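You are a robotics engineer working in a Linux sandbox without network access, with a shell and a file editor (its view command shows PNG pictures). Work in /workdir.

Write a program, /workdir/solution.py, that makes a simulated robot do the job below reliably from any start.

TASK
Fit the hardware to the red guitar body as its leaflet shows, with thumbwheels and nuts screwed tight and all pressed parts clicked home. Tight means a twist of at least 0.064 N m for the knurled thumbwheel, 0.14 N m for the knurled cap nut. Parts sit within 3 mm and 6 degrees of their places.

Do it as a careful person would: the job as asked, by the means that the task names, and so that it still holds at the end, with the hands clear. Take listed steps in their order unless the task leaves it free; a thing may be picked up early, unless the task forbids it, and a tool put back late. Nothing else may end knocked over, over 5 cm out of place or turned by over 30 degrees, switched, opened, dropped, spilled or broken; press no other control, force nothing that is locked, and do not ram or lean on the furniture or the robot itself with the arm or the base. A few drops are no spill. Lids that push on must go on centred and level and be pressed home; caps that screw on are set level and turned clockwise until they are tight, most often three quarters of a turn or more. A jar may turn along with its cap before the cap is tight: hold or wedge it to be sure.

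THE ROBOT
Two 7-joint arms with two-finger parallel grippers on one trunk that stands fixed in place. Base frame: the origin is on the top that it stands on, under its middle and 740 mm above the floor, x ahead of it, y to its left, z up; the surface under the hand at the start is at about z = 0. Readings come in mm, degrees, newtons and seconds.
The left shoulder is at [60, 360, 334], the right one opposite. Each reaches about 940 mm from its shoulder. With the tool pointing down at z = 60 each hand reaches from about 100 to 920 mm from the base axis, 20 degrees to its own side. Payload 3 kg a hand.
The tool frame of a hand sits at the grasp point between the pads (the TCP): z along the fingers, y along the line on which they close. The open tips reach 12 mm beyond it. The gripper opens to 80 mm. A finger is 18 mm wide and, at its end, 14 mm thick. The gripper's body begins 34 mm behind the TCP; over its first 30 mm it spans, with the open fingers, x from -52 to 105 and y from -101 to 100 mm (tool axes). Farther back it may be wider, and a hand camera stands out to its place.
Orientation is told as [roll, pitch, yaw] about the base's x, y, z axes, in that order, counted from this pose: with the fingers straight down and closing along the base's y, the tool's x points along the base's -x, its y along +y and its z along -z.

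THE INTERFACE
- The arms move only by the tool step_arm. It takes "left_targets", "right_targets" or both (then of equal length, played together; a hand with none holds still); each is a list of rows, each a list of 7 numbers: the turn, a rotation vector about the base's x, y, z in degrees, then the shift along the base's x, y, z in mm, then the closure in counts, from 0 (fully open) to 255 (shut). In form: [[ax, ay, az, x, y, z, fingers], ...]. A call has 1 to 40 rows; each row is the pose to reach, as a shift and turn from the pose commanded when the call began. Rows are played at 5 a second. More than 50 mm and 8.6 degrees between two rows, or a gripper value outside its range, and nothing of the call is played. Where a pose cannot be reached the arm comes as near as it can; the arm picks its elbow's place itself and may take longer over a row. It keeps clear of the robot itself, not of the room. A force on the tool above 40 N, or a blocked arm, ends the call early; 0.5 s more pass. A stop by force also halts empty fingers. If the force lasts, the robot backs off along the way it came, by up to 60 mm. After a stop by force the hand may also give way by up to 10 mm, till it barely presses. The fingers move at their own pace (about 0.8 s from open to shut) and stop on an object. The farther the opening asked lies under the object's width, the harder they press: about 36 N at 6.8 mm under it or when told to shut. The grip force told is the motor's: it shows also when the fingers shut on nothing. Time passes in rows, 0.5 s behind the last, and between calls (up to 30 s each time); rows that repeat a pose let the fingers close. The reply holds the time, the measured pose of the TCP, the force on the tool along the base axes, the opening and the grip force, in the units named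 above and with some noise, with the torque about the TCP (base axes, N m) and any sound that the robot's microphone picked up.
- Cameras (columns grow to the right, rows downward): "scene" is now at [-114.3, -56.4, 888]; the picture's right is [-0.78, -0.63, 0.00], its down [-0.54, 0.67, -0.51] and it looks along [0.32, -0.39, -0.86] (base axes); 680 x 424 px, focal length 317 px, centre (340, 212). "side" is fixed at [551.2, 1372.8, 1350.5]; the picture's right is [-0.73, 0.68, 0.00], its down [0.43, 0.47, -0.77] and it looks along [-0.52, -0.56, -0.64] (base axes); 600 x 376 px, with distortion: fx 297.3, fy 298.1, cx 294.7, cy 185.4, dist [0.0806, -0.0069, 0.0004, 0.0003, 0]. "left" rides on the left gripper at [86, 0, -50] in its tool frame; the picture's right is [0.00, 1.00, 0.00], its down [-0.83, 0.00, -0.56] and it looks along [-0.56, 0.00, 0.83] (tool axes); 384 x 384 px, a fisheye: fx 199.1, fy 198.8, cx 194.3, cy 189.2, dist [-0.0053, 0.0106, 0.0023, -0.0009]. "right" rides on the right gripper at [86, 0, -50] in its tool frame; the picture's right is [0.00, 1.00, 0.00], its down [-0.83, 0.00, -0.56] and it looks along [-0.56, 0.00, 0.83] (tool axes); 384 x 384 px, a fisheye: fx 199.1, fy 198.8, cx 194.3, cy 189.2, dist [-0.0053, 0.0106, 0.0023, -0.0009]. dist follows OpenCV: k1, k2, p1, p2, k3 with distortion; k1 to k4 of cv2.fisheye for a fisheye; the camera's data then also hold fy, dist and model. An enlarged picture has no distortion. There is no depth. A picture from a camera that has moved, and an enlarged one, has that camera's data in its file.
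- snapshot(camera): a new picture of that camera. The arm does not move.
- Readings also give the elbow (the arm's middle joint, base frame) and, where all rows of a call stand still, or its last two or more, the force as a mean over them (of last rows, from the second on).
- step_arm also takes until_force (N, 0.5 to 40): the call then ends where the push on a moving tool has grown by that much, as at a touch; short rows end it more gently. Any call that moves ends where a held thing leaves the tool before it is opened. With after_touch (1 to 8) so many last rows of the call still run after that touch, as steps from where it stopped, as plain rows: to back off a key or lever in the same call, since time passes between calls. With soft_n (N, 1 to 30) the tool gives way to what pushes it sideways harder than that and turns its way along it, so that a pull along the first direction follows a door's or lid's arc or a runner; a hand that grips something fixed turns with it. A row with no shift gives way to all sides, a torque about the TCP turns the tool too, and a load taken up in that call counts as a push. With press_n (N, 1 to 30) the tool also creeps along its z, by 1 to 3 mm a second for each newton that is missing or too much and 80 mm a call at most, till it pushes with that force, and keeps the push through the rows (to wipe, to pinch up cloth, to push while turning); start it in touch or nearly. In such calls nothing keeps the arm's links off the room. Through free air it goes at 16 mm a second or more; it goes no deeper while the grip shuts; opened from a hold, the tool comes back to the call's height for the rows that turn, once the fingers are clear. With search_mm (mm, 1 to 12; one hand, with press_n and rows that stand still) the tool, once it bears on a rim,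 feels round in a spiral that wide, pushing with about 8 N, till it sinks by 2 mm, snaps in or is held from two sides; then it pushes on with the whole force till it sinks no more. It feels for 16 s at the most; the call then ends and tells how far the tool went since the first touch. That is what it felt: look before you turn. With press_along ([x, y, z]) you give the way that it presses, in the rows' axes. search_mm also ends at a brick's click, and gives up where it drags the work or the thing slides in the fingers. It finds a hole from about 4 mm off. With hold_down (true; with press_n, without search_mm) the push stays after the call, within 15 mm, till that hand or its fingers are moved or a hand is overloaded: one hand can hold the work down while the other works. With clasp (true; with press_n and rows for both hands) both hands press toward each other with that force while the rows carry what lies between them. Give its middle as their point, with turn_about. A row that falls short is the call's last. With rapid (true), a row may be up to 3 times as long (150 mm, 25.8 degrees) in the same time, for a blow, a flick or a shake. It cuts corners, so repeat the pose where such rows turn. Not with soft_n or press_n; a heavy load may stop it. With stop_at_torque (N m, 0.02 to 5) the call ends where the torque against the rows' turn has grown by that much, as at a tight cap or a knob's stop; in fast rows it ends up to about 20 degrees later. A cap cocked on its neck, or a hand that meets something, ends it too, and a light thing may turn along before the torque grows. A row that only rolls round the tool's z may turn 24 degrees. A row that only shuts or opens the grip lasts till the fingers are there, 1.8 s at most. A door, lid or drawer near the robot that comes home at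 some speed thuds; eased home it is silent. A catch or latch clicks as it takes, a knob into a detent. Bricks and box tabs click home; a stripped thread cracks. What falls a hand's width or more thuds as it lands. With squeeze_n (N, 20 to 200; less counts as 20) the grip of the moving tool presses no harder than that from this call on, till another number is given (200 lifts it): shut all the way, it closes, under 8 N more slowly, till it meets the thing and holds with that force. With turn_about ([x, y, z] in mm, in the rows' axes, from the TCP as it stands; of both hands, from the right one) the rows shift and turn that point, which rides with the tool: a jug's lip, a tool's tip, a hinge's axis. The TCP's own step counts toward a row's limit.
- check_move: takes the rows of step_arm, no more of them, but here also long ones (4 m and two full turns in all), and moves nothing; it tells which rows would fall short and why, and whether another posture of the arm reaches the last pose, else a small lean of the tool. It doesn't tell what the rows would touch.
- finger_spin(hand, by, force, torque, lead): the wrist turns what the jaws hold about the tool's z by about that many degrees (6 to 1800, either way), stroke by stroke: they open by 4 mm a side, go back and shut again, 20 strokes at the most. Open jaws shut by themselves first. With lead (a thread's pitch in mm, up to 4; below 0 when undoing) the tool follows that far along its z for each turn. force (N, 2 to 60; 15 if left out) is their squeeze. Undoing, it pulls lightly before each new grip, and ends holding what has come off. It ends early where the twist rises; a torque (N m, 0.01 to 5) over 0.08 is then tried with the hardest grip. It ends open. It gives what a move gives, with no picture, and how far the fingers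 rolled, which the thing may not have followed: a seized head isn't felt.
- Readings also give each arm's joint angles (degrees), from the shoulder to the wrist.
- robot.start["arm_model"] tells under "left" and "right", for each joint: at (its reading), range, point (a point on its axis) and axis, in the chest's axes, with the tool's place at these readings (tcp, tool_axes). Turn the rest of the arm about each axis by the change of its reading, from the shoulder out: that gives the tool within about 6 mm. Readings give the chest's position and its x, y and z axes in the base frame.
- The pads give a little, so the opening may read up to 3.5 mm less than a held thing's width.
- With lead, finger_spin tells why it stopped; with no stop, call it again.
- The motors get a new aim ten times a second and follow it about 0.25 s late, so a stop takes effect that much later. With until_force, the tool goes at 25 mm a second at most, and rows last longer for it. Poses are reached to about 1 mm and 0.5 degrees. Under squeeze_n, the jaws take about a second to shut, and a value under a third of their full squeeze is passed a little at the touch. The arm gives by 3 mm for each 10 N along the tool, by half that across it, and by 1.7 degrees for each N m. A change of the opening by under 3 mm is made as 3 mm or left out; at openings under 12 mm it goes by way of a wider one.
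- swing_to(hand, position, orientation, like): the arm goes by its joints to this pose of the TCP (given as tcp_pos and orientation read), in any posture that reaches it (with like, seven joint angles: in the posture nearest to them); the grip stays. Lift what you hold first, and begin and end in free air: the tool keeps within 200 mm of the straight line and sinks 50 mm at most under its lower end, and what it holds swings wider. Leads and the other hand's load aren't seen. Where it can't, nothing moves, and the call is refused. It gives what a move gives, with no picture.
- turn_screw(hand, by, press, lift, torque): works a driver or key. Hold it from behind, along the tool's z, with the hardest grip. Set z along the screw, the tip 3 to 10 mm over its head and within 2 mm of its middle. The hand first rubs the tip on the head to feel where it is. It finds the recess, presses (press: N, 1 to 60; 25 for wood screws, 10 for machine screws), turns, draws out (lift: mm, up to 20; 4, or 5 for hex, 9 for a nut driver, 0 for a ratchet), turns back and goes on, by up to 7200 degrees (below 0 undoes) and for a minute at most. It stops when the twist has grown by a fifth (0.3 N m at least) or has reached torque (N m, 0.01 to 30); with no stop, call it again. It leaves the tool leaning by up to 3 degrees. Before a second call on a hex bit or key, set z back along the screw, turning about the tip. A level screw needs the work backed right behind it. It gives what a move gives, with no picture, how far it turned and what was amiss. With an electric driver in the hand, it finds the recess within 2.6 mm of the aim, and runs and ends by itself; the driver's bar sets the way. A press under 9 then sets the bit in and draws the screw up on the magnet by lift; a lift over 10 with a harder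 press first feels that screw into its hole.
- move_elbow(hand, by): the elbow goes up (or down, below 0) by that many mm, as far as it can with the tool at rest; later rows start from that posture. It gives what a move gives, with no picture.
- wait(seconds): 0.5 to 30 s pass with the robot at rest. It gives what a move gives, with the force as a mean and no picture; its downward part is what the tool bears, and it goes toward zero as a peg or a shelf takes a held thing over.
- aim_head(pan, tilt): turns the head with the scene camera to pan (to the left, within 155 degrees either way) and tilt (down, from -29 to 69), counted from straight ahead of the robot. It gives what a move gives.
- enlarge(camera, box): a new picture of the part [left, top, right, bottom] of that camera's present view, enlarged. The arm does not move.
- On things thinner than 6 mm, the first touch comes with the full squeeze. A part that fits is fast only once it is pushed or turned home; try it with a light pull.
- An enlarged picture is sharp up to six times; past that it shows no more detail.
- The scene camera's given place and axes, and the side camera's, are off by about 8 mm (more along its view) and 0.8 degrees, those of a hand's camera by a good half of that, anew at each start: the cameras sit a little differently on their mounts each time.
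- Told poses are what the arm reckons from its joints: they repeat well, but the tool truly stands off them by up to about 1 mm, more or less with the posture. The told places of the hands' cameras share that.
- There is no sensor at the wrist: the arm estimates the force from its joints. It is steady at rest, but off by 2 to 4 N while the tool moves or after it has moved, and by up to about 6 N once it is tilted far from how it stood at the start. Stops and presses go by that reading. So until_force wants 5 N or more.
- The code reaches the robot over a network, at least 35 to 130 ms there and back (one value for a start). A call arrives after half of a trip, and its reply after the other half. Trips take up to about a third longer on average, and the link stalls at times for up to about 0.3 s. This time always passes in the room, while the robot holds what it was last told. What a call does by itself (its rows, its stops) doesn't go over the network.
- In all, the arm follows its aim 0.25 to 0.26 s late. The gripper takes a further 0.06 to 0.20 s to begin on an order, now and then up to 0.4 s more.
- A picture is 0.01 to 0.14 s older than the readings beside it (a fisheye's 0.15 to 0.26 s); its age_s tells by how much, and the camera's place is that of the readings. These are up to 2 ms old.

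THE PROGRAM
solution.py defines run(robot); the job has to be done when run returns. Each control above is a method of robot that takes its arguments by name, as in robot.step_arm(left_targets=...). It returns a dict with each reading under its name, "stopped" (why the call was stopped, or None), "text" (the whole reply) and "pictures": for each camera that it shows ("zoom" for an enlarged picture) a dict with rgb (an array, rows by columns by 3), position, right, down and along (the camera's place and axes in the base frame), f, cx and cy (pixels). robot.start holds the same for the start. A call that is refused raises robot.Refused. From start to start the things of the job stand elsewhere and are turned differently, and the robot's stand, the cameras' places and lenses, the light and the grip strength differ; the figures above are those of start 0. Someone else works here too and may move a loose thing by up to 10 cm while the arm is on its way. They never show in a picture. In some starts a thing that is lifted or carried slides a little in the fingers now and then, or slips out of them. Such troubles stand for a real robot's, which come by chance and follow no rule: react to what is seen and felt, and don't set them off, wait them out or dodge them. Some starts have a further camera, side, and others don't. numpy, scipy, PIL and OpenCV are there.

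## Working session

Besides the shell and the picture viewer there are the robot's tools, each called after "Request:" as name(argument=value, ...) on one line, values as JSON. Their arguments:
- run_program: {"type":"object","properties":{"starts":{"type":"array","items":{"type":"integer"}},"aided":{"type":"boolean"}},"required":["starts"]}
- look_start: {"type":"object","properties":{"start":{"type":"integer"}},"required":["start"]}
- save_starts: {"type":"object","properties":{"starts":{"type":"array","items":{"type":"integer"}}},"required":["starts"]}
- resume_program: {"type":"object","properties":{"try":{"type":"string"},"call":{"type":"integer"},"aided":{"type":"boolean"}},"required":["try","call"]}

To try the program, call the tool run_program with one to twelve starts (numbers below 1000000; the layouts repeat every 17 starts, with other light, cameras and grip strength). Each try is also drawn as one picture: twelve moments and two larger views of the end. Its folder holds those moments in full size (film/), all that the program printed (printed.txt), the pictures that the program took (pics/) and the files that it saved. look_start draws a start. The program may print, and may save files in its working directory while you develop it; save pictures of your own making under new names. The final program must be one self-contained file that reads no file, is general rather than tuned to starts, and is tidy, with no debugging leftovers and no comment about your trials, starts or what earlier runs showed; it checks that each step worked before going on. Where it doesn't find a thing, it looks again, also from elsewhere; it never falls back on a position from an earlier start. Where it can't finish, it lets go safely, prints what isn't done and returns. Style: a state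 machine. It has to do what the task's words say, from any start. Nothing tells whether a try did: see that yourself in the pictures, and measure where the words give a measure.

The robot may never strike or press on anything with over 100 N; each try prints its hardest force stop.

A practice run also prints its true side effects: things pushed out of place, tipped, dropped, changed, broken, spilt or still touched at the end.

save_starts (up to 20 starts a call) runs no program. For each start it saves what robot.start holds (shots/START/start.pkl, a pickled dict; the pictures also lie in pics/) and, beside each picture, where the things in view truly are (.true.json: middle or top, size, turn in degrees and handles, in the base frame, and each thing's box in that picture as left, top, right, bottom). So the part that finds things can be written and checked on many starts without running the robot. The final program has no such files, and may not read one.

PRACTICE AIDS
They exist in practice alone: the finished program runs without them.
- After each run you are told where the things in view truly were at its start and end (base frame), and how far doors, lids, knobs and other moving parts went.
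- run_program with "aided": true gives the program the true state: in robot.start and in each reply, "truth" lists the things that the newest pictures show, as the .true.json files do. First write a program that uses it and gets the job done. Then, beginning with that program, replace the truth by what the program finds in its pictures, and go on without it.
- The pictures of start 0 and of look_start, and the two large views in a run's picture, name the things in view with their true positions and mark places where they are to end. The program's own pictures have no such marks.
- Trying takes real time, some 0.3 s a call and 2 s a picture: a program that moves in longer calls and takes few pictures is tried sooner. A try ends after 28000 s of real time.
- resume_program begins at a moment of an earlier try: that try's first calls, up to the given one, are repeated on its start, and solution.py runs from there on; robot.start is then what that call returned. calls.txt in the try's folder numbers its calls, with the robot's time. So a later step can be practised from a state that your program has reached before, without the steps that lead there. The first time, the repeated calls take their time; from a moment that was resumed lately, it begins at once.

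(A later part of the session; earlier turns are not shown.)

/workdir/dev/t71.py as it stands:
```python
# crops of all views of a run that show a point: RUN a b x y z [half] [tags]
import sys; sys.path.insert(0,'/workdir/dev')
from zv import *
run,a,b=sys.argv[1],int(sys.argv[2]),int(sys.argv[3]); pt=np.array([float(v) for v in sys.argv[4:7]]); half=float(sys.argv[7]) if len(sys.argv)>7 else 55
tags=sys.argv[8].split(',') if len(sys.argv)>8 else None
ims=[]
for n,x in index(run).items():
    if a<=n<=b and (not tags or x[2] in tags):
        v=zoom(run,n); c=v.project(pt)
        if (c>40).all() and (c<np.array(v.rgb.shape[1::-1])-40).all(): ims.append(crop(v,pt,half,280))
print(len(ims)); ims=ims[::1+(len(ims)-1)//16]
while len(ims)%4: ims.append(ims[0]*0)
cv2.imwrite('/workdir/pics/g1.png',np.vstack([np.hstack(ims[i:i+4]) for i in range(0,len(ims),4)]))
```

```bash
cd /workdir; grep -n -A22 "def hand_skin" src/*.py | cut -d- -f3- | cut -c1-170; cat src/50_arm.py | sed -n 1,340p | cut -c1-170
```

```text
src/20_shape.py:101:def hand_skin():
    """Points on one shut finger, and on those faces of the hand and the wrist that may meet something."""
    boxes = hand_boxes(0)
    body = [box_skin(np.maximum(low, (-200, -200, high[2] - 25)), high, 13) for low, high in boxes[:-6]]
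    wrist = [at_height(disc(0, 0, 100, 0).outline(15)[0], z) for z in (-110, -160, -210)]
    return np.vstack([box_skin(low, high, 6.1) for low, high in boxes[-6::2]]), np.vstack(body + wrist)


@dataclass
class Shape:
    """A rigid thing: solid blocks, and marks (holes, dots) on them. Its origin lies under its middle."""
    blocks: list
    marks: list = field(default_factory=list)

    def __post_init__(self):
        self.outlines = [(block, *block.outline(max(1.0, min(block.length, block.width, 30) / 12)))
                         for block in self.blocks + self.marks]

    @cached_property
    def corners(self):
        """Points on the upper and lower rims of all its blocks and marks."""
        return np.vstack([at_height(rim[::2], z) for block, rim, _ in self.outlines for z in {block.foot, block.top}])



# ---------------------------------------------------------------------------------- the arms

class Arm:
    """Plans and makes the moves of one arm, and takes the pictures of its camera."""

    TRAVEL_FLOOR = 88        # all that travels stays above the guitar and what is fitted to it
    STROKE = 96              # how far the wrist rolls at a time to turn a screw
    WOUND_UP = -93           # the last joint's angle at the start of such a stroke
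    JOINT_COST = np.array([1, 1, 1, 1, 0.7, 0.5, 0.25])
    PARKED = {"right": (0, -45, 0, 95, 0, 90, 0), "left": (-62, -40, 0, 145, 0, 75, 0)}

    def __init__(self, robot, side, room):
        self.robot, self.side, self.room = robot, side, room
        self.kinematics = Kinematics(robot.start, side)
        self.foot = self.kinematics.shoulder[:2, 3]
        room.arm_feet.append(self.foot)
        self.lens = robot.start["pictures"][side]
        self.reply = robot.start
        self.mount = inverse(self.tool) @ told_pose(self.lens)
        self.error = np.zeros(8)
        self.usual_mat = np.zeros(4, np.float32)
        self.calibrated = False
        self.other = None
        self.rest = self.joints      # how this arm stands while the other one works
        self.arrival = self.joints   # where its last journey ended
        self.way = UP                # how the hand gets back up from where it works
        self.closure = 0
        self.settled = True
        self.snapped = False
        self.refused = []            # postures that the robot would not take
        self.load = np.zeros((0, 3))
        self.skin = np.vstack([box_skin(low, high, 30) for low, high in hand_boxes(80)[1:8]])
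        self.random = np.random.default_rng(0)

    def read(self, name):
        return self.reply[f"{self.side}_{name}"]

    @property
    def tool(self):
        roll, pitch, yaw = self.read("orientation")
        return pose(*self.read("tcp_pos"), yaw=yaw, pitch=pitch, roll=roll) @ FINGERS_DOWN

    @property
    def joints(self):
        return np.array(self.read("joint angles"), float)

    # -- planning

    def carrying(self, load=np.zeros((0, 3))):
        """This arm as it would plan with another load, or with none."""
        arm = copy.copy(self)
        arm.load = load
        return arm

    def bulk(self):
        """Centres and radii of balls that cover the arm and its hand at rest."""
        frames = self.kinematics.frames(self.rest)
        hand = carry(frames[0, -1], np.array([(0, -60, -60), (0, 60, -60), (60, 0, -55), (0, 0, -30)]))
        return np.r_[self.kinematics.balls(frames)[0], hand], np.r_[self.kinematics.BALLS[:, 4], [62] * 4]

    def clearance(self, q, travelling=True):
        """How far the arm keeps from the room, the other arm and itself, for each row of joint angles."""
        frames = self.kinematics.frames(q)
        balls, link, radius = self.kinematics.balls(frames), *self.kinematics.BALLS[:, [0, 4]].T
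        hand = carry(frames[:, -1], np.r_[self.skin, self.load])
        points = np.concatenate([balls[:, link > 1], hand], 1)
        radii = np.r_[radius[link > 1], np.zeros(hand.shape[1])]
        outer = np.r_[link[link > 1] > 5, np.ones(hand.shape[1], bool)]
        others, other_radii = self.other.bulk()
        links = radii > 0
        margins = np.where(outer, 3 + 3 * travelling, 10) * links
        free = [(self.room.distance(points) - radii - margins)[:, links | travelling].min(1),
                (points[..., 2] - radii - self.TRAVEL_FLOOR)[:, ~outer | travelling].min(1),
                ball_gap(points, radii, others[None], other_radii) - (22 if travelling else 8),
                ball_gap(points[:, outer], radii[outer], balls[:, link < 3], radius[link < 3]),
                ball_gap(balls[:, link == 5], radius[link == 5], balls[:, link < 3], radius[link < 3]) - 20]
        return np.min(free, 0)

    def headroom(self, q):
        """How far the wrist and the hand keep from the walls and leaflets. The robot's long rolls of the wrist need room."""
        frames = self.kinematics.frames(q)
        wrist = self.room.distance(self.kinematics.balls(frames)[:, -7:]) - self.kinematics.BALLS[-7:, 4]
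        return min(wrist.min(), self.room.distance(carry(frames[:, -1], np.r_[self.skin, self.load])).min())

    def from_refused(self, q):
        return np.min([np.linalg.norm((q - bad) * self.JOINT_COST, axis=-1) for bad in self.refused], 0, initial=99)

    def hover(self, tools):
        """The height of the TCP at which a journey begins or ends with the tool turned like this."""
        return self.TRAVEL_FLOOR + 16 - (tools[..., 2, :3] @ np.r_[self.skin, self.load].T).min(-1)

    def plan(self, first, *onward, rolling=False):
        """The best posture at `first` from which the tool can go on through the other poses, and its cost.

        With the upper arm upright and the elbow turned aside the arm is unsteady. Rolling the wrist to and fro makes
        any turned elbow drift there, unless the wrist is bent over backward.
        """
        postures = self.kinematics.postures(first, 2)
        last = (first, *onward)[-1][:3, 3]
        cramped = np.linalg.norm(last[:2] - self.foot) < 215 and last[2] < 45    # no room to bend the wrist over
        q = postures = postures[(np.abs(postures[:, 4]) < (115 if cramped else 160)) & (self.from_refused(postures) > 8)]
        if not len(q):
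            return None, np.inf
        free, slack = self.clearance(q), self.kinematics.room_to_limits(q)
        for T in onward:
            good = free > 3
            if not good.any():
                return None, np.inf
            postures, free, slack = postures[good], free[good], slack[good]
            q, reached = self.kinematics.follow(q[good], T)
            free = np.minimum(free, np.where(reached, self.clearance(q, travelling=False), -1))
            slack = np.minimum(slack, self.kinematics.room_to_limits(q))
        upright = np.where(rolling & (np.abs(q[:, 4]) < 110), 4, np.exp(-(q[:, 1] / 12) ** 2))
        cost = (0.3 * np.linalg.norm((postures - self.joints) * self.JOINT_COST, axis=1)
                + 0.4 * np.abs(postures[:, [0, 2, 4]]).sum(1) + 2 * np.maximum(0, 16 - free)
                + np.interp(self.kinematics.room_to_limits(q), (2, 6, 12), (130, 30, 0)) + 4 * np.maximum(0, 9 - slack)
                + 100 * upright * np.sin(np.radians(q[:, 2])) ** 2 + 0.3 * rolling * np.abs(q[:, 6] - self.WOUND_UP))
        cost[(free <= 3) | (slack <= 2)] = np.inf
        return (postures[cost.argmin()], cost.min()) if np.isfinite(cost.min()) else (None, np.inf)

    def passable(self, a, b):
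        """Whether the joints can go straight from a to b; ends that lie close to something may be left."""
        length = np.abs((b - a) * self.JOINT_COST).max()
        share = np.linspace(0, 1, 3 + int(length / 2))
        path = a + share[:, None] * (b - a)
        return all((free >= np.minimum(free[0] + share * length / 4, free[-1] + (1 - share) * length / 4).clip(max=9) - 1).all()
                   for free in (self.clearance(path), self.from_refused(path) + 0 * share))

    def route(self, goal):
        """Postures that lead to the goal, or None: a tree is grown from each end until the two meet."""
        trees = [[[self.joints]], [[goal]]]
        low, high = self.kinematics.low + 6, self.kinematics.high - 6
        meeting = [trees[0][0], trees[1][0]]
        for attempt in range(4000):
            if meeting and self.passable(meeting[0][-1], meeting[1][-1]):
                return self.shorten(meeting[0] + meeting[1][::-1])
            share = self.random.random()
            aim = self.joints + share * (goal - self.joints) + self.random.normal(0, min(90, 12 + attempt / 3), 7)
            aim, meeting = np.clip(aim, low, high), None
            branch = self.nearest(trees[attempt % 2], aim)
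            step = aim - branch[-1]
            new = branch[-1] + step * min(1, 45 / np.linalg.norm(step * self.JOINT_COST))
            if self.clearance(new)[0] > 8 and self.passable(branch[-1], new):
                trees[attempt % 2].append(branch + [new])
                meeting = [self.nearest(tree, new) for tree in trees]
        return None

    def nearest(self, tree, q):
        return tree[np.linalg.norm((np.array([branch[-1] for branch in tree]) - q) * self.JOINT_COST, axis=1).argmin()]

    def shorten(self, path):
        short = [path[0]]
        while len(path) > 1:
            far = next(k for k in range(len(path) - 1, 0, -1) if k == 1 or self.passable(path[0], path[k]))
            path = path[far:]
            short.append(path[0])
        return short

    # -- moving

    def call(self, name, **arguments):
        try:
            self.reply = getattr(self.robot, name)(**arguments)
        except self.robot.Refused as refusal:
            raise Setback(f"{name} was refused: {refusal}")
        self.settled = name == "wait"
        self.snapped |= "snap" in self.reply["text"].partition("heard")[2]
        return self.reply["stopped"]

    def settle(self):
        if not self.settled:
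            self.call("wait", seconds=0.5)

    def swing(self, q, halvings=3):
        """One stage of a journey; False if the robot will not take that posture.

        What the robot refuses is done in halves, and a last short piece in a straight line, which needs less room.
        """
        T = self.kinematics.frames(q)[0, -1]
        angles = Rotation.from_matrix((T @ FINGERS_DOWN)[:3, :3]).as_euler("xyz", degrees=True)
        start = self.joints
        try:
            stopped = self.call("swing_to", hand=self.side, position=T[:3, 3].tolist(), orientation=angles.tolist(),
                                like=q.tolist())
        except Setback:
            far = np.abs(q - self.joints).max()
            if halvings and far > 12:
                return self.swing((self.joints + q) / 2, halvings - 1) and self.swing(q, halvings - 1)
            stopped = far < 25 and self.move(T, pace=20)
        if stopped and "blocked" in stopped:
            back = start - self.joints
            self.move(self.kinematics.frames(self.joints + back * 10 / max(10, *np.abs(back)))[0, -1], pace=10)
            self.refused.append(q)
        if stopped:
            raise Setback(f"the swing was stopped: {stopped}")
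        reached, meant = self.kinematics.balls(self.kinematics.frames([self.joints, q]))
        off = np.linalg.norm(reached - meant, axis=1)[self.kinematics.BALLS[:, 0] > 2]
        if off.max() > 70 or off[-1] > 15:
            self.refused.append(q)
            return False
        return True

    def stages(self, a, b):
        """The ends of swings from a to b that stay on the checked path. They are shorter where the wrist has little room."""
        room = self.headroom(np.linspace(a, b, 9))
        far, roll = np.abs((b - a) * self.JOINT_COST).max(), abs(b[6] - a[6])
        if far <= np.clip(room, 12, 45) and roll <= np.clip(25 + 2 * room, 40, 180):
            return [b]
        split = np.linspace(a, b, max(3, 2 + int(max(far / 45, roll / 180))))
        return [q for first, last in zip(split, split[1:]) for q in self.stages(first, last)]

    def journey(self, goal):
        """Swings to a posture through free air; False if it cannot."""
        for _ in range(6):
            path = self.from_refused(goal) > 4 and self.route(goal)
            if not path:
                break
            if all(self.swing(q) for a, b in zip(path, path[1:]) for q in self.stages(a, b)):
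                self.arrival, self.way = goal, UP
                self.settle()
                return True
        return False

    def travel(self, goal):
        if not self.journey(goal):
            raise Setback(f"the {self.side} arm cannot swing there")

    def go(self, T):
        """Travels to a tool pose; False if the arm cannot."""
        posture, _ = self.plan(T)
        return posture is not None and self.journey(posture)

    def park(self):
        self.rest = np.array(self.PARKED[self.side], float)
        self.travel(self.rest)

    def rows(self, target, pace, start=None):
        start = self.tool if start is None else start
        step = np.r_[turn_between(start, target), target[:3, 3] - start[:3, 3]]
        count = int(np.ceil(max(np.linalg.norm(step[3:]) / pace, np.linalg.norm(step[:3]) / 7, 1)))
        return [[*(step * k / count).tolist(), self.closure] for k in range(1, count + 1)]

    def play(self, rows, **options):
        return self.call("step_arm", **{f"{self.side}_targets": rows}, **options)

    def move(self, target, pace=30, **options):
        """Moves the tool in a straight line at `pace` mm a row; returns why it stopped, if it did."""
        while True:
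            rows = self.rows(target, pace)
            stopped = self.play(rows[:40], **options)
            if stopped or len(rows) <= 40:
                return stopped

    def glide(self, target, pace=30):
        """A straight move that has to get there untouched."""
        stopped = self.move(target, pace)
        if stopped or np.linalg.norm(self.tool[:3, 3] - target[:3, 3]) > 12:
            raise Setback(f"the move fell short: {stopped or 'out of reach'}")

    def ease(self, target, pace=30, within=0.25):
        """Moves the tool to a pose and takes up what the motors fall short by."""
        for _ in range(4):
            self.settle()
            if (np.linalg.norm(self.tool[:3, 3] - target[:3, 3]) < 4 * within
                    and max(apart(self.tool, target), np.linalg.norm(turn_between(self.tool, target))) < within):
                break
            self.glide(target, pace)

    def rise(self, by=np.inf):
        """Draws the hand back up; if the arm cannot do that in a straight line, to where its last journey ended."""
        height = min(self.hover(self.tool), self.tool[2, 3] + by)
        if self.tool[2, 3] < height - 1:
            stopped = self.move(pose(*(height - self.tool[2, 3]) * self.way) @ self.tool, pace=15)
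            if "force" in (stopped or "") or (self.tool[2, 3] < height - 12 and not self.swing(self.arrival)):
                raise Setback(f"the hand does not get up: {stopped or 'out of reach'}")

    def press(self, force, rows=8, **options):
        return self.play([[0, 0, 0, 0, 0, 0, self.closure]] * rows, press_n=force, **options)

    def relax(self):
        """Takes back the push that is left after a touch or a press."""
        self.settle()
        if self.read("ft_force")[2] > 6:
            self.move(raised(self.tool, 0.3 * (self.read("ft_force")[2] - 2)), pace=3)

    def set_gap(self, gap):
        self.closure = int(np.clip(round(255 * (1 - gap / 80)), 0, 255))
        self.play([[0, 0, 0, 0, 0, 0, self.closure]])

    # -- looking

    def look(self, point, half):
        """A picture that reaches about `half` mm round a point."""
        self.settle()
        local = carry(inverse(self.tool @ self.mount @ twist(self.error[:6])), np.array(point, float))
        corners = (local[:2] + half * np.linalg.norm(local) / local[2] * np.array([(-1, -1), (-1, 1), (1, -1), (1, 1)]))
        off_axis = np.linalg.norm(corners, axis=1, keepdims=True)
        pixels = self.lens["f"] * unit(corners) * np.arctan2(off_axis, local[2]) + (self.lens["cx"], self.lens["cy"])
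        size = self.lens["rgb"].shape[0]
        side = int(np.clip(np.ptp(pixels, axis=0).mean(), size / 6, size))
        left, top = np.clip(np.round(pixels.mean(0) - side / 2), 0, size - side).astype(int).tolist()
        reply = self.robot.enlarge(camera=self.side, box=[left, top, left + side, top + side])
        return View(reply["pictures"]["zoom"], self.mount, self.error, self.read("finger_gap"), self.usual_mat)

    def in_sight(self, q, point):
        """Whether the camera sees a point past the room and both arms."""
        frames = self.kinematics.frames(q)
        eye = (frames[0, -1] @ self.mount)[:3, 3]
        ray = (eye + np.linspace(0.1, 0.9, 17)[:, None] * (point - eye))[None]
        own = self.kinematics.BALLS[:, 0] < 5
        others, radii = self.other.bulk()
        return min(self.room.distance(ray).min() + 10, ball_gap(ray, np.zeros(17), others[None], radii)[0],
                   ball_gap(ray, np.zeros(17), self.kinematics.balls(frames)[:, own], self.kinematics.BALLS[own, 4])[0]) > 0

    def face(self, point, distance, yaws=range(-135, 181, 45), pitch=24, toward=UP):
        """Takes the camera to where it looks at a point, as nearly from the side `toward` as it can; False if it cannot."""
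        point, best, chosen = np.array(point, float), np.inf, None
        rays = [toward] + [pose(yaw=bearing, pitch=slant)[:3, 2] for slant in (15, 30, 45) for bearing in range(0, 360, 45)]
        for off, ray in sorted(zip(np.degrees(np.arccos(np.minimum(np.dot(rays, toward), 1))), rays), key=lambda ray: ray[0]):
            for yaw in yaws:
                if 4 * off >= best:
                    break
                aim = twist((0, 0, 0, *np.degrees(np.arccos(ray[2])) * unit(np.cross(UP, ray))))
                camera = aim @ pose(yaw=yaw, pitch=pitch) @ FINGERS_DOWN @ self.mount
                camera[:3, 3] = point + distance * ray
                q, cost = self.plan(camera @ inverse(self.mount))
                cost += 4 * off
                if cost < best and self.in_sight(q, point):
                    best, chosen = cost, q
        return chosen is not None and self.journey(chosen)


def ball_gap(points, radii, centres, centre_radii):
    """The least gap between two sets of balls, for each row."""
    square = dot(points, points)[:, :, None] + dot(centres, centres)[:, None] - 2 * points @ np.swapaxes(centres, 1, 2)
    return (np.sqrt(np.maximum(square, 0)) - radii[:, None] - centre_radii).min((1, 2))
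```

```bash
cd /workdir; for r in runs/03[5-9]_* runs/04*_*; do n=${r##*start}; if [ $((n%17)) = 4 ]; then b=$(basename $r); echo "== $b"; bash dev/sl.sh $b 2>/dev/null | sed -E 's/<< +leads[^>]*>> ?//g' | grep -o "[0-9/]*s pickguard.*" | cut -c1-420 | head -4; fi; done; sed -n 88,101p src/20_shape.py; ls runs | tail -30 | tr '\n' ' '
```

```text
== 035_start55
== 036_start4
== 037_start208
1328/2398s pickguard [447 -115 14] right c56 square tilt0 REL:h2.8 PRESS@1374 <<The pickguard is not home yet (+2.7 mm, 1.09).>> PRESS@1394 <<The pickguard is not home yet (+2.7 mm, 1.10).>> PRESS@1415 <<The pickguard is not home yet (+2.5 mm, 1.08).>>
== 038_start310
105/135s pickguard [447 -115 14] right c29 square tilt0 REL:h3.9 PRESS@145 OK (+0.3 mm, 1.05). <<TEST battery>>
== 040_start412
882/1191s pickguard [393 -746 0] right c-251 relay tilt8 SET_DOWN@901 INSPECT@914 <<INSPECTED pickguard [580. -66.   2.] yaw-88 lie0 -> CHOOSE | [581, -66, 2] y91.0 t0>> <<TEST thumbwheel>>
== 041_start514
== 042_start616
1559/2766s pickguard [448 -115 14] right c29 square tilt0 REL:h2.7 PRESS@1604 <<The pickguard lies beside its place.>> <<The pickguard is not home yet (+6.9 mm, 0.36).>>
1652/2891s pickguard [249 -367 59] right c400 relay tilt48 SET_DOWN@1673 <<SET_DOWN (pickguard): it has slipped out of the fingers>> RECOVER@1675 SEEK@1676 INSPECT@1682 <<The pickguard lies tipped by 10 degrees.>> <<INSPECTED pickguard [ 264. -367.   63.] yaw106 lie10 -> CHOOSE |>>
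1696/2953s pickguard [264 -367 55] right c448 push[-1 -9 0] tilt26 NUDGE@1704 SIGHT@1715 SEEK@1719 INSPECT@1723 <<The pickguard lies tipped by 10 degrees.>> <<INSPECTED pickguard [ 264. -367.   63.] yaw106 lie10 -> CHOOSE |>>
1737/3027s pickguard [264 -367 55] right c491 push[-8 -4 0] tilt15 NUDGE@1745 SIGHT@1757 SEEK@1761 INSPECT@1765 <<The pickguard lies tipped by 10 degrees.>> <<INSPECTED pickguard [ 264. -367.   63.] yaw106 lie10 -> CHOOSE |>>


def hand_boxes(gap):
    """The gripper's body, its camera and, last, its fingers, as boxes in the tool frame."""
    boxes = [((-14, -93, -40), (14, 93, -34)), ((-20, -102, -160), (20, 102, -40)), ((-32, -45, -115), (32, 45, -75)),
             ((-52, -18, -90), (-20, 18, -45)), ((20, -14, -100), (105, 14, -58)), ((72, -14, -85), (95, 14, -48.7))]
    for half_width, inner, outer, back, front in ((9, 0, 14.5, -6, 12), (9, 8, 20, -14, -6), (10, 10, 27, -34, -14)):
        boxes.append(((-half_width, gap / 2 + inner, back), (half_width, gap / 2 + outer, front)))
        boxes.append(((-half_width, -gap / 2 - outer, back), (half_width, -gap / 2 - inner, front)))
    return np.array(boxes, float)


@cache
def hand_skin():
040_start418 040_start419 040_start420 040_start421 040_start422 040_start423 041_start510 041_start514 041_start516 041_start519 041_start525 041_start526 041_start529 041_start530 041_start534 041_start535 041_start537 041_start541 042_start614 042_start616 042_start617 042_start618 042_start619 042_start620 042_start621 042_start622 042_start623 042_start626 042_start627 042_start628 
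```

```bash
cd /workdir; python3 dev/t71.py 042_start616 1590 1652 255 -367 58 70
```

```text
10
```

View /workdir/pics/g1.png

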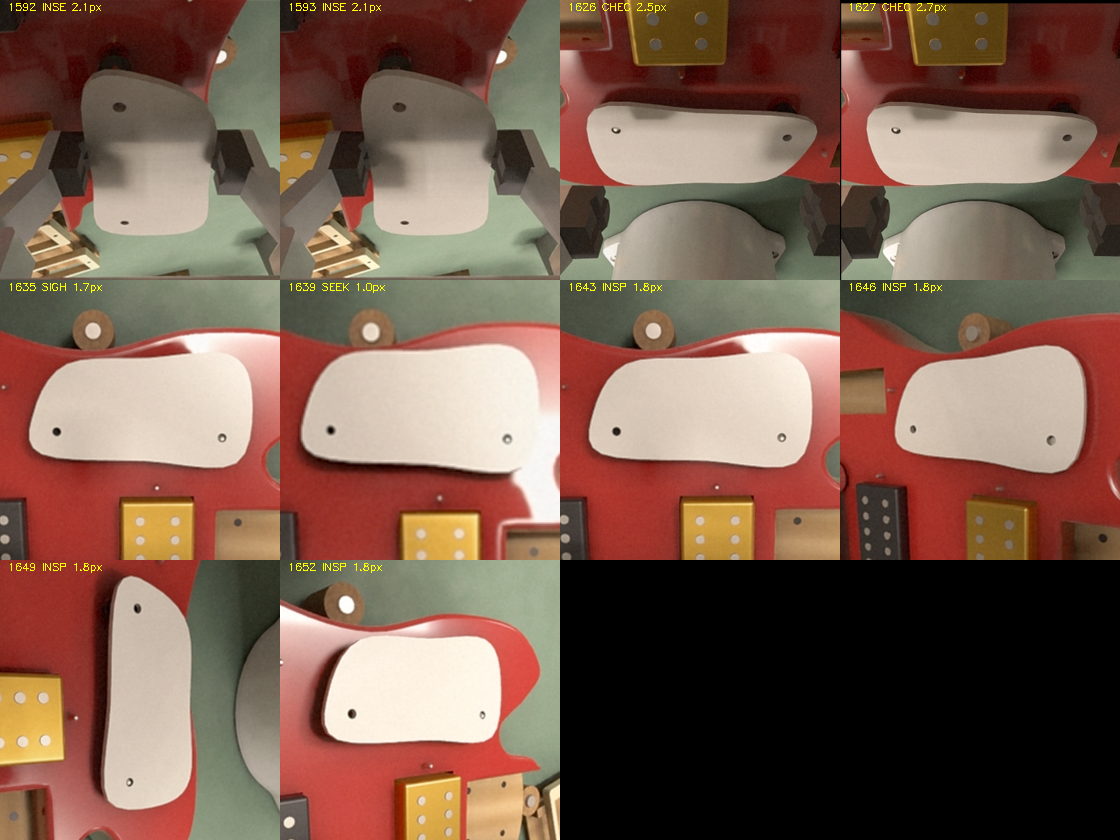

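```bash
cd /workdir; cat src/45_search.py | cut -c1-170; grep -n -A22 "^def best_pose" src/40_view.py | cut -c1-170; tail -5 runs/042_start623/log.txt; grep -h "panel lies tipped\|bridge lies tipped\|tailpiece lies tipped\|ring lies tipped\|guard lies tipped" runs/0[34]*/log.txt | sort | uniq -c | sort -rn | head -30
```

```text
# ---------------------------------------------------------------------------------- finding parts

# Plain shapes match more easily by chance; glare dulls the edges of the gold pickup.
LEAST_SCORE = {TAILPIECE: 0.7, THUMBWHEEL: 0.7, CAP_NUT: 0.62, PICKGUARD: 0.8, RING: 0.65, GOLD_PICKUP: 0.37}


def least_score(kind):
    return LEAST_SCORE.get(kind, 0.45)


def colour_miss(tints, colour):
    """How far tints are from a colour; 1 is as far as the light usually takes it. Glare bleaches gold."""
    miss = np.linalg.norm((tints - np.float32(colour)) / np.float32((0.45, 0.1, 0.15)), axis=-1)
    return np.minimum(miss, 1.2 + 0.4 * colour_miss(tints, GLARE)) if colour is GOLD else miss


def draw_plan(views, grid):
    """The bench from above, in two channels of edges and three of tints. Steep views count most."""
    total, cell = np.zeros((*grid.shape[:2], 6), np.float32), grid[1, 0, 0] - grid[0, 0, 0]
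    for view in views:
        cells = 8 * np.argwhere(view.shows(grid[::8, ::8]))
        if len(cells):
            window = tuple(slice(max(low - 8, 0), high + 9) for low, high in zip(cells.min(0), cells.max(0)))
            pixels, blur = view.project(grid[window]), max(0.1, 0.5 * cell * view.f / view.eye[2] - 0.6)
            share = pick(cv2.erode(view.open, np.ones((3, 3))), pixels) * unit(view.eye - grid[window])[..., 2:] ** 8
            edges = edge_field(pick(cv2.GaussianBlur(view.tones, (0, 0), blur), pixels), 1.5)
            total[window] += share * np.dstack([edges, pick(view.tints, pixels), np.ones_like(share)])
    return total[..., :5] / (total[..., 5:] + 0.01)


def plan_cell(kind):
    return 1.5 if not kind.upright.symmetry else 2 if kind.body.width < 20 else 3


@cache
def stencils(kind, cell):
    """For each turn of a part, the directions of its main edges and the places of its colour in a plan."""
    points, tangents = kind.main_edges
    half, made = int(np.hypot(kind.body.length, kind.body.width) / 2 / cell) + 4, []
    for yaw in np.arange(0, kind.symmetry or 1, 70 * cell / kind.radius):
        edge, inner = (np.round(carry(pose(yaw=yaw), spots) / cell).astype(int) + half for spots in (points, kind.probes))
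        x, y, _ = carry(pose(yaw=yaw), tangents).T
        stencil = np.zeros((2 * half + 1, 2 * half + 1, 3), np.float32)
        np.add.at(stencil[..., :2], (edge[:, 0], edge[:, 1]), np.c_[x * x - y * y, -2 * x * y] / len(x))
        np.add.at(stencil[..., 2], (inner[:, 0], inner[:, 1]), 0.5 / len(inner))
        made.append((yaw, stencil))
    return made


def likely_poses(kind, cell, grid, plan, free, count):
    """The poses, seen from above, at which a plan suits a part best."""
    layers = np.dstack([plan[..., :2], np.exp(-colour_miss(plan[..., 2:], kind.colour) ** 2 / 4)])
    layers = cv2.copyMakeBorder(layers, *[len(stencils(kind, cell)[0][1]) // 2] * 4, cv2.BORDER_CONSTANT)
    best, yaws = np.zeros(free.shape, np.float32), np.zeros(free.shape)
    for yaw, stencil in stencils(kind, cell):
        match = cv2.matchTemplate(layers, stencil, cv2.TM_CCORR) * free
        yaws[match > best], best = yaw, np.maximum(match, best)
    peaks = np.argwhere((best > 0.25) & (best == cv2.dilate(best, np.ones((9, 9)))))
    peaks = sorted(map(tuple, peaks), key=lambda peak: -best[peak])[:count]
    return [pose(*grid[peak][:2], yaw=yaws[peak]) for peak in peaks]


def colour_penalty(views, kind, T):
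    """What a part's score loses if it has the wrong colour in every view. On the guitar, metal mirrors the lacquer."""
    misses = []
    for view in views:
        spots = carry(T, kind.probes[~kind.shape.hides(kind.probes, carry(inverse(T), view.eye))])
        if len(spots) > 4 and view.shows(spots).sum() > 4:
            tint = np.median(view.sample(view.tints, spots)[view.shows(spots)], 0)
            mirrored = np.clip(tint[1] - kind.colour[1], 0, 0.7) * (T[2, 3] > OFF_THE_BENCH and kind.colour in (GOLD, STEEL))
            misses.append(colour_miss(tint - mirrored * np.array(MIRRORED_LACQUER), kind.colour))
    return 0.2 * max(0, min(misses, default=9) - 0.9) ** 2


def examine(views, kind, T):
    """Refines a part's pose on the views that show it best, and scores it."""
    worth = [view.shows(carry(T, kind.probes)).mean() * unit(view.eye - T[:3, 3])[2] for view in views]
    views = [views[k] for k in np.argsort(worth)[:-4:-1] if worth[k] > 0.35]
    if colour_penalty(views, kind, T) > 1.5:
        return Part(kind, T)
    steps, floor, stereo = np.arange(-3, 3.1), T[2, 3], len(views) > 1
    perches = np.array([0, THUMBWHEEL.height] if kind in (SWITCH, JACK) and stereo else [0])   # a flange can hide a wheel
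    turns = steps[::2] * 30 / kind.radius if kind.symmetry else [0]
    T = best_pose(views, kind.shape, T @ offsets(x=steps, y=steps, z=perches, yaw=turns))
    T = fit_shape(views, kind.shape, T, T, (1.5, 1.5, 0.5 * stereo, 0, 0, 2 * bool(kind.symmetry)), (1.5, 1.5))
    score = np.sort([agreement(view, kind.shape, T) for view in views])[-2:].mean() - colour_penalty(views, kind, T)
    T[2, 3] = min(floor + perches, key=lambda z: abs(z - T[2, 3]))
    return Part(kind, T, score)


def find_parts(views, room, centre, half, wanted, floors=(), leniency=0.0):
    """Sightings in a rectangle of the bench, where such parts are laid out or else at the heights `floors`."""
    bench_views = [view.without(room.guitar_outline) for view in views]
    plans, found = {}, []
    for kind, count in wanted.items():
        for floor in floors or [kind.rest]:
            showing = views if floor > OFF_THE_BENCH else bench_views
            cell, z = plan_cell(kind), 4 * round((floor + np.median(kind.main_edges[0][:, 2]) + 1) / 4)
            if (cell, z) not in plans:
                grid = ground_grid(centre, half, cell, z)
                plans[cell, z] = grid, draw_plan(showing, grid), room.is_free(grid, floor)
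            found += [examine(showing, kind, raised(T, floor))
                      for T in likely_poses(kind, cell, *plans[cell, z], 2 * count + 2)]
    return [part for part in found if part.score > least_score(part.kind) - leniency]


def fit_freely(views, coarse, form, T, random):
    """The pose near T, at any height and tilt, that suits close views best. The first view is from above."""
    middle = T @ pose(z=form.height / 2)
    ray, best = carry(inverse(middle), views[0].eye), np.zeros((1, 6))
    for narrowing, count in ((1, 1201), (0.5, 401), (0.35, 401), (0.2, 401)):
        spread = narrowing * np.array([1.2, 1.2, 6, 12, 12, 2 + 60 / form.radius])
        values = np.resize(best, (count, 6)) + spread * random.normal(size=(count, 6))
        values[::3, 3:5], values[count // 2] = best[0, 3:5], best[0]
        moves = np.tile(np.eye(4), (count, 1, 1))
        moves[:, :3, :3] = Rotation.from_rotvec(values[:, 3:], degrees=True).as_matrix()
        moves[:, :3, 3] = values[:, :3] * (1, 1, 0) + values[:, 2:3] * unit(ray)
        poses = middle @ moves @ inverse(middle) @ T
        order = np.argsort(-evidence(coarse, form.shape, poses))
        best = values[order[:12]]
    return fit_shape(views, form.shape, poses[order[0]], middle, (2, 2, 2, 5, 5, 5), (2, 1.2, 0.7, 0.7))


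def study(views, room, part, random):
    """A sighting that tells how a part lies, from close views: in which form, or how it leans on something."""
    kind, floor = part.kind.upright, part.pose[2, 3]
    views = views if floor > OFF_THE_BENCH else [view.without(room.guitar_outline) for view in views]
    coarse, starts = [view.shrunk(max(1, view.scale(part.pose[:3, 3]) / 0.9)) for view in views], [(part.kind, part.pose)]
    cell = float(np.clip(round(kind.radius / 18, 1), 1, 3))
    for form in kind.forms:
        grid = ground_grid(part.pose[:2, 3], 1.5 * kind.radius + 32, cell, floor + np.median(form.main_edges[0][:, 2]))
        near = np.linalg.norm(grid[..., :2] - part.pose[:2, 3], axis=-1) < 15 + 0.5 * kind.radius
        yaws = range(0, form.symmetry or 1, 90 if abs(form.body.length - form.body.width) < 8 else 180)
        starts += [(form, raised(T, floor) @ pose(yaw=yaw))
                   for T in likely_poses(form, cell, grid, draw_plan(views[:1], grid), near, 2) for yaw in yaws]
    fits = [(form, fit_freely(views, coarse, form, T, random)) for form, T in starts]
    weights = [evidence(views, form.shape, T[None], expected=0.4)[0] for form, T in fits]
    resting = [form_of(kind, T @ form.lie)[0] in kind.forms for form, T in fits]
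    form, T = fits[np.argmax(weights + 0.15 * np.abs(weights) * resting)]
    score = np.sort([agreement(view, form.shape, T) for view in views])[-2:].mean() - colour_penalty(views, form, T)
    form, T = form_of(kind, T @ form.lie)
    T[2, 3] = next((z for z in (0, kind.rest, GUITAR_TOP) if abs(z - T[2, 3]) < 2.5), max(T[2, 3], 0))
    return Part(form, T, score, sighted=True)


def overlap(a, b):
    """Whether two sightings claim the same spot."""
    def inside(a, b):
        return (b.kind.body.distance(carry(inverse(b.pose) @ a.pose, a.kind.probes)) < 0).mean()
    return max(inside(a, b), inside(b, a)) > 0.15


def merit(sighting, known):
    """By how much a sighting of a lost part is better than it needs to be; it loses where other things are known to be."""
    doubts = [0]
    for other in known:
        below, above = sorted((sighting, other), key=lambda part: part.pose[2, 3])
        rise = above.pose[2, 3] - below.pose[2, 3]
        if other.kind.upright is sighting.kind.upright and apart(other.pose, sighting.pose) < 8 + 0.6 * rise:
            return -np.inf
        doubts.append(0.25 * (overlap(sighting, other) and rise < below.kind.height - 4))
    return sighting.score - least_score(sighting.kind) - max(doubts)


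def sift(sightings, wanted, known):
    """The surest sightings that can all be true beside the known parts."""
    parts = []
    for part in sorted(sightings, key=lambda part: -part.score):
        if (sum(other.kind.upright is part.kind.upright for other in parts) < wanted[part.kind.upright]
                and not any(overlap(part, other) for other in parts + known)):
            parts.append(part)
    return parts


class Overview:
    """A picture round a point that can be taken again from the same posture, to see what has changed since."""

    def __init__(self, arm, point, half):
        self.posture, self.point, self.half, self.room = arm.arrival, point, half, arm.room
        self.view, self.parts = arm.look(point, half), [replace(part) for part in arm.room.parts]
        self.over_guitar = encloses(self.room.guitar_outline, pose(*point))

    def novelty(self, view):
        """Where a later view shows something else, other than the bare mat or lacquer."""
        before, corners = self.view, ground_grid(self.point[:2], 100, 200, self.point[2]).reshape(-1, 3)
        warp = cv2.getPerspectiveTransform(np.float32(before.project(corners)), np.float32(view.project(corners)))
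        old, shown = (cv2.warpPerspective(image, warp, view.open.shape) for image in (np.float32(before.rgb), before.open))
        exposure = np.median((old + 1) / (view.rgb + np.float32(1)))
        old, new = (cv2.GaussianBlur(np.log(image + 40), (0, 0), 1.2) for image in (old, exposure * view.rgb))
        change = np.maximum(new - cv2.dilate(old, None), cv2.erode(old, None) - new).max(2)
        shown &= view.open if self.over_guitar else view.without(self.room.guitar_outline).open
        _, red, yellow = np.moveaxis(view.tints, 2, 0)
        bare = (np.hypot(red, yellow) < 0.09) | (red > 0.8 + 0.7 * yellow)
        return ((change > 0.08) & ~bare) * cv2.erode(shown, None, iterations=3)

    def leads(self, view, lost):
        """Guesses at where a lost part lies, one for each new thing in a later view, scored by its size and colour."""
        def moved(parts, others):
            return [part for part in parts if not any(np.abs(part.pose - other.pose).max() < 2 for other in others)]

        kind, now, scale = lost.kind.upright, [part for part in self.room.parts if part is not lost], view.scale(self.point)
        new = self.novelty(view) & ~silhouettes(view, moved(now, self.parts))
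        new = cv2.morphologyEx(new, cv2.MORPH_OPEN, np.ones((3, 3)))
        vacated = silhouettes(view, [part for part in moved(self.parts, now) if part.kind.upright is not kind])
        count, labels = cv2.connectedComponents(cv2.dilate(new, None, iterations=4))
        for pixels in (np.argwhere((labels == label) & (new > 0))[:, ::-1] for label in range(1, count)):
            if len(pixels) > 20 * scale ** 2:
                middle, sides, _ = cv2.minAreaRect(pixels)
                rays = view.at_heights(pixels[::1 + len(pixels) // 150], np.arange(90, -1, -1.0) + kind.height / 2)
                free = Relief(self.room, rays[0, -1], lost, cell=1).distance(rays - kind.height / 2 * UP)
                floor = np.percentile(90 - np.argmax(free <= 0, 1), 70)
                size = min(1, len(pixels) / scale ** 2 / (0.3 * kind.body.length * min(kind.body.width, 2 * kind.height)))
                size *= min(1, (2 * max(kind.radius, 0.6 * kind.height) + 12) * scale / max(sides)) ** 2
                colour = np.exp(-np.percentile(colour_miss(pick(view.tints, pixels), kind.colour), 30) ** 2 / 8)
                score = size * (0.4 + 0.6 * colour) * (1 - 0.6 * pick(vacated, pixels).mean()) * (floor < 88)
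                yield Part(kind, pose(*view.at_heights([middle], [floor + kind.height / 2])[0, 0, :2], floor), score)


def silhouettes(view, parts):
    """The pixels that parts cover, with a margin."""
    mask = np.zeros_like(view.open)
    for part in parts:
        pixels = np.round(view.project(carry(part.pose, part.kind.shape.corners)).clip(-1e4, 1e4)).astype(np.int32)
        cv2.fillConvexPoly(mask, cv2.convexHull(pixels), 1)
    return cv2.dilate(mask, None, iterations=4)


def find_clutter(views, room, centre, half):
    """The outlines of what else stands on the bench. A stand ends just under the parts that rest on it."""
    grid = ground_grid(centre, half, 1.5, 12)
    tints = cv2.GaussianBlur(draw_plan([view.without(room.guitar_outline) for view in views], grid)[..., 2:], (0, 0), 1.5)
    free = room.is_free(grid, 0, foot_radius=150) & (room.distance(grid + 60 * UP) > 45) & (grid[..., 0] > 0)
    for part in room.parts:
        if not part.kind.rest:
            free &= part.kind.body.distance(carry(inverse(part.pose), grid)) > 4
    free = cv2.erode(free.astype(np.uint8), np.ones((7, 7)))
    things = cv2.morphologyEx(free * ((tints[..., 1] > 0.14) | (tints[..., 2] < -0.2)), cv2.MORPH_OPEN, np.ones((13, 13)))
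    outlines = []
    for contour in cv2.findContours(things, cv2.RETR_EXTERNAL, cv2.CHAIN_APPROX_SIMPLE)[0]:
        columns, rows = cv2.convexHull(contour)[:, 0].T
        outline = grid[rows, columns, :2]
        rests = [part.kind.rest - 4.5 for part in room.parts if encloses(outline, part.pose)]
        outlines.append(at_height(outline, min(rests, default=30)))
    return outlines
232:def best_pose(views, shape, poses):
233-    return poses[np.argmax(evidence(views, shape, poses))]
234-
235-
236-def fit_shape(views, shape, start, frame, spread, reaches=(1.2, 0.7, 0.4)):
237-    """Refines a shape's pose on the pictures' edges. `spread` is the expected shift and turn in the axes of `frame`."""
238-    spread, values = np.maximum(spread, 1e-3), np.zeros(6)
239-
240-    def placed(values):
241-        return frame @ twist(values) @ inverse(frame) @ start
242-
243-    def misses(values):
244-        T = placed(values)
245-        off = np.concatenate([dot(view.project(carry(T, points)) - pixels, across) / view.scale(T[:3, 3]) * weight
246-                              for view, points, pixels, across, weight in seen])
247-        return np.r_[softened(off, reach / 2), 0.8 * values / spread]
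248-
249-    for reach in reaches:
250-        T, seen = placed(values), []
251-        for view in views:
252-            points, tangents = shape.edges(carry(inverse(T), view.eye))
253-            pixels, across, strength = view.find_edges(view.tones, carry(T, points), tangents @ T[:3, :3].T, reach)
254-            seen.append((view, points, pixels, across, np.sqrt(np.clip(strength / 0.25 - 0.15, 0, 1))))
      #662 examine d [0.03 0.02 0.   0.   0.   0.  ] 0.15
      #662 examine d [-0.03 -0.43  0.    0.    0.   -0.  ] 0.23
      #662 examine d [ 0.42  0.14  0.   -0.    0.    0.  ] 0.07
      #662 examine d [-0.26  0.82  0.    0.    0.    0.  ] 0.10
      #662 examine d [ 0.09  0.33  0.   -0.   -0.    0.  ] 0.13
     35 The bridge lies tipped by 90 degrees.
     10 The control panel lies tipped by 65 degrees.
      7 The pickguard lies tipped by 17 degrees.
      5 The pickguard lies tipped by 10 degrees.
      2 The pickguard lies tipped by 180 degrees.
      1 The pickup ring lies tipped by 45 degrees.
      1 The pickup ring lies tipped by 18 degrees.
      1 The pickguard lies tipped by 4 degrees.
      1 The pickguard lies tipped by 34 degrees.
      1 The pickguard lies tipped by 25 degrees.
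      1 The pickguard lies tipped by 22 degrees.
      1 The pickguard lies tipped by 18 degrees.
      1 The pickguard lies tipped by 170 degrees.
      1 The pickguard lies tipped by 161 degrees.
      1 The pickguard lies tipped by 15 degrees.
      1 The pickguard lies tipped by 14 degrees.
      1 The pickguard lies tipped by 133 degrees.
      1 The control panel lies tipped by 23 degrees.
      1 The control panel lies tipped by 137 degrees.
      1 The control panel lies tipped by 10 degrees.
      1 The bridge lies tipped by 87 degrees.
      1 The bridge lies tipped by 86 degrees.
      1 The bridge lies tipped by 5 degrees.
      1 The bridge lies tipped by 180 degrees.
      1 The bridge lies tipped by 133 degrees.
```

```bash
cd /workdir; for f in $(grep -l "panel lies tipped by 65" runs/0[34]*/log.txt); do echo $f; grep -E "LOCATE control panel|INSPECTED control panel|^DROP control|control panel\):" $f | sed -E 's/q\[.*//; s/cpu[0-9]*//' | cut -c1-150 | head -14; done; sed -n 1,75p src/40_view.py | cut -c1-150; sed -n 205,231p src/40_view.py | cut -c1-150; cat /sys/fs/cgroup/memory.events 2>/dev/null; cat /sys/fs/cgroup/memory.peak 2>/dev/null
```

```text
runs/038_start314/log.txt
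  [118 165s ] LOCATE control panel at [ 203. -631.    0.] right c130 relay tilt0 
DROP control panel at [ 473. -156.  141.] guitar=True tilt33
SET_DOWN (control panel): it has slipped out of the fingers
INSPECTED control panel [ 466. -120.   66.] yaw165 lie65 -> CHOOSE | [467, -120, 66] y-15.0 t67
INSPECTED control panel [ 466. -120.   66.] yaw165 lie65 -> CHOOSE | [467, -120, 66] y-15.0 t67
INSPECTED control panel [ 466. -120.   66.] yaw165 lie65 -> CHOOSE | [467, -120, 66] y-15.0 t67
INSPECTED control panel [ 466. -120.   66.] yaw165 lie65 -> CHOOSE | [467, -120, 66] y-15.0 t67
INSPECTED control panel [ 466. -120.   66.] yaw165 lie65 -> CHOOSE | [467, -120, 66] y-15.0 t67
INSPECTED control panel [ 466. -121.   66.] yaw165 lie65 -> CHOOSE | [467, -120, 66] y-15.0 t67
INSPECTED control panel [ 466. -120.   66.] yaw165 lie65 -> CHOOSE | [467, -120, 66] y-15.0 t67
INSPECTED control panel [ 466. -120.   66.] yaw165 lie65 -> CHOOSE | [467, -120, 66] y-15.0 t67
INSPECTED control panel [ 466. -120.   66.] yaw165 lie65 -> CHOOSE | [467, -120, 66] y-15.0 t67
INSPECTED control panel [ 466. -120.   66.] yaw165 lie65 -> CHOOSE | [467, -120, 66] y-15.0 t67


# ---------------------------------------------------------------------------------- seeing

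TINTS = np.float32([[1 / 3, 1, 0], [1 / 3, -1, 1], [1 / 3, 0, -1]])


def told_pose(picture):
    """The camera's pose as the robot tells it."""
    T = pose(*picture["position"])
    T[:3, :3] = Rotation.from_matrix(np.transpose([picture[key] for key in ("right", "down", "along")])).as_matrix()
    return T


class View:
    """An undistorted picture of a hand camera. `error` holds how far it is off its told mount, and the arm's tilt."""

    def __init__(self, picture, mount, error, gap, usual_mat):
        self.rgb, self.f, self.usual_mat = picture["rgb"], picture["f"], usual_mat
        self.centre = np.array([picture["cx"], picture["cy"]])
        self.told, self.mount = told_pose(picture), mount
        self.correct(error)
        self.open = np.ones(self.rgb.shape[:2], np.uint8)
        for low, high in hand_boxes(gap)[np.r_[:2, -6:0]]:
            skin = carry(self.tool, box_skin(low - 0.7, high + 0.7, 30))
            ahead = skin[(skin - self.eye) @ self.camera[:3, 2] > 5]
            cv2.fillConvexPoly(self.open, cv2.convexHull(np.round(self.project(ahead)).astype(np.int32)), 0)
        self.open[:3] = self.open[-3:] = self.open[:, :3] = self.open[:, -3:] = 0

    def correct(self, error):
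        level = self.told.copy()
        level[:3, :3] = twist((0, 0, 0, *error[6:], 0))[:3, :3] @ level[:3, :3]
        self.camera, self.tool = level @ twist(error[:6]), level @ inverse(self.mount)
        self.eye = self.camera[:3, 3]

    def project(self, points):
        local = (points - self.eye) @ self.camera[:3, :3]
        return self.f * local[..., :2] / np.maximum(local[..., 2:], 1e-3) + self.centre

    def shows(self, points):
        """Whether points lie in the picture, and not behind the camera's own hand."""
        return self.sample(self.open, points)[..., 0] > 0

    def without(self, outline):
        """The view without what lies behind an outline."""
        view = copy.copy(self)
        view.open = cv2.fillPoly(self.open.copy(), [np.round(self.project(outline).clip(-1e4, 1e4)).astype(np.int32)], 0)
        return view

    def shrunk(self, factor):
        """The view with fewer pixels, in which edges are wider."""
        view = copy.copy(self)
        view.f, view.centre = self.f / factor, (self.centre + 0.5) / factor - 0.5
        tones, view.open = (cv2.resize(image, None, fx=1 / factor, fy=1 / factor, interpolation=cv2.INTER_AREA)
                            for image in (self.tones, self.open))
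        view.grain = edge_field(cv2.GaussianBlur(tones, (0, 0), 1.0), 2.5)
        return view

    def scale(self, point):
        """Pixels for each mm at a point."""
        return self.f / np.linalg.norm(point - self.eye)

    @cached_property
    def tones(self):
        """The picture on a scale on which equal contrasts are equal steps, in light and in shadow."""
        return cv2.GaussianBlur(np.log(self.rgb.astype(np.float32) + 12), (0, 0), 1.0)

    @cached_property
    def grain(self):
        return edge_field(self.tones, 2.5)

    @cached_property
    def mat(self):
        """A small picture of the green mat: its colour times its share in each pixel, and that share."""
        colours = self.tones @ TINTS
    """How well the edges of a shape that should show are there: about 1 if all are clear."""
    (match,), (length,) = edge_match(view, T[None], *shape.edges(carry(inverse(T), view.eye)))
    return match[length > 0].sum() / max((length > 0).sum(), 0.3 * len(match))


def evidence(views, shape, poses, expected=0.25):
    """For each of a stack of like poses, the length of the edges that the pictures bear out, less those that they lack."""
    middle, total = inverse(poses[len(poses) // 2]), 0
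    for view in views:
        edges = shape.edges(carry(middle, view.eye))
        matches = (edge_match(view, poses[k:k + 200], *edges) for k in range(0, len(poses), 200))
        total += np.concatenate([dot(match - expected, length) for match, length in matches])
    return total


def offsets(**ranges):
    """A stack of small poses: a grid over the named coordinates."""
    return np.array([pose(**dict(zip(ranges, values))) for values in itertools.product(*ranges.values())])


@cache
def surroundings(turning):
    """The poses that a thing may have come to by a small mishap."""
    steps = np.arange(-14, 14.1)
    return offsets(x=steps, y=steps, yaw=np.arange(-10, 10.1, 2) if turning else [0])
```

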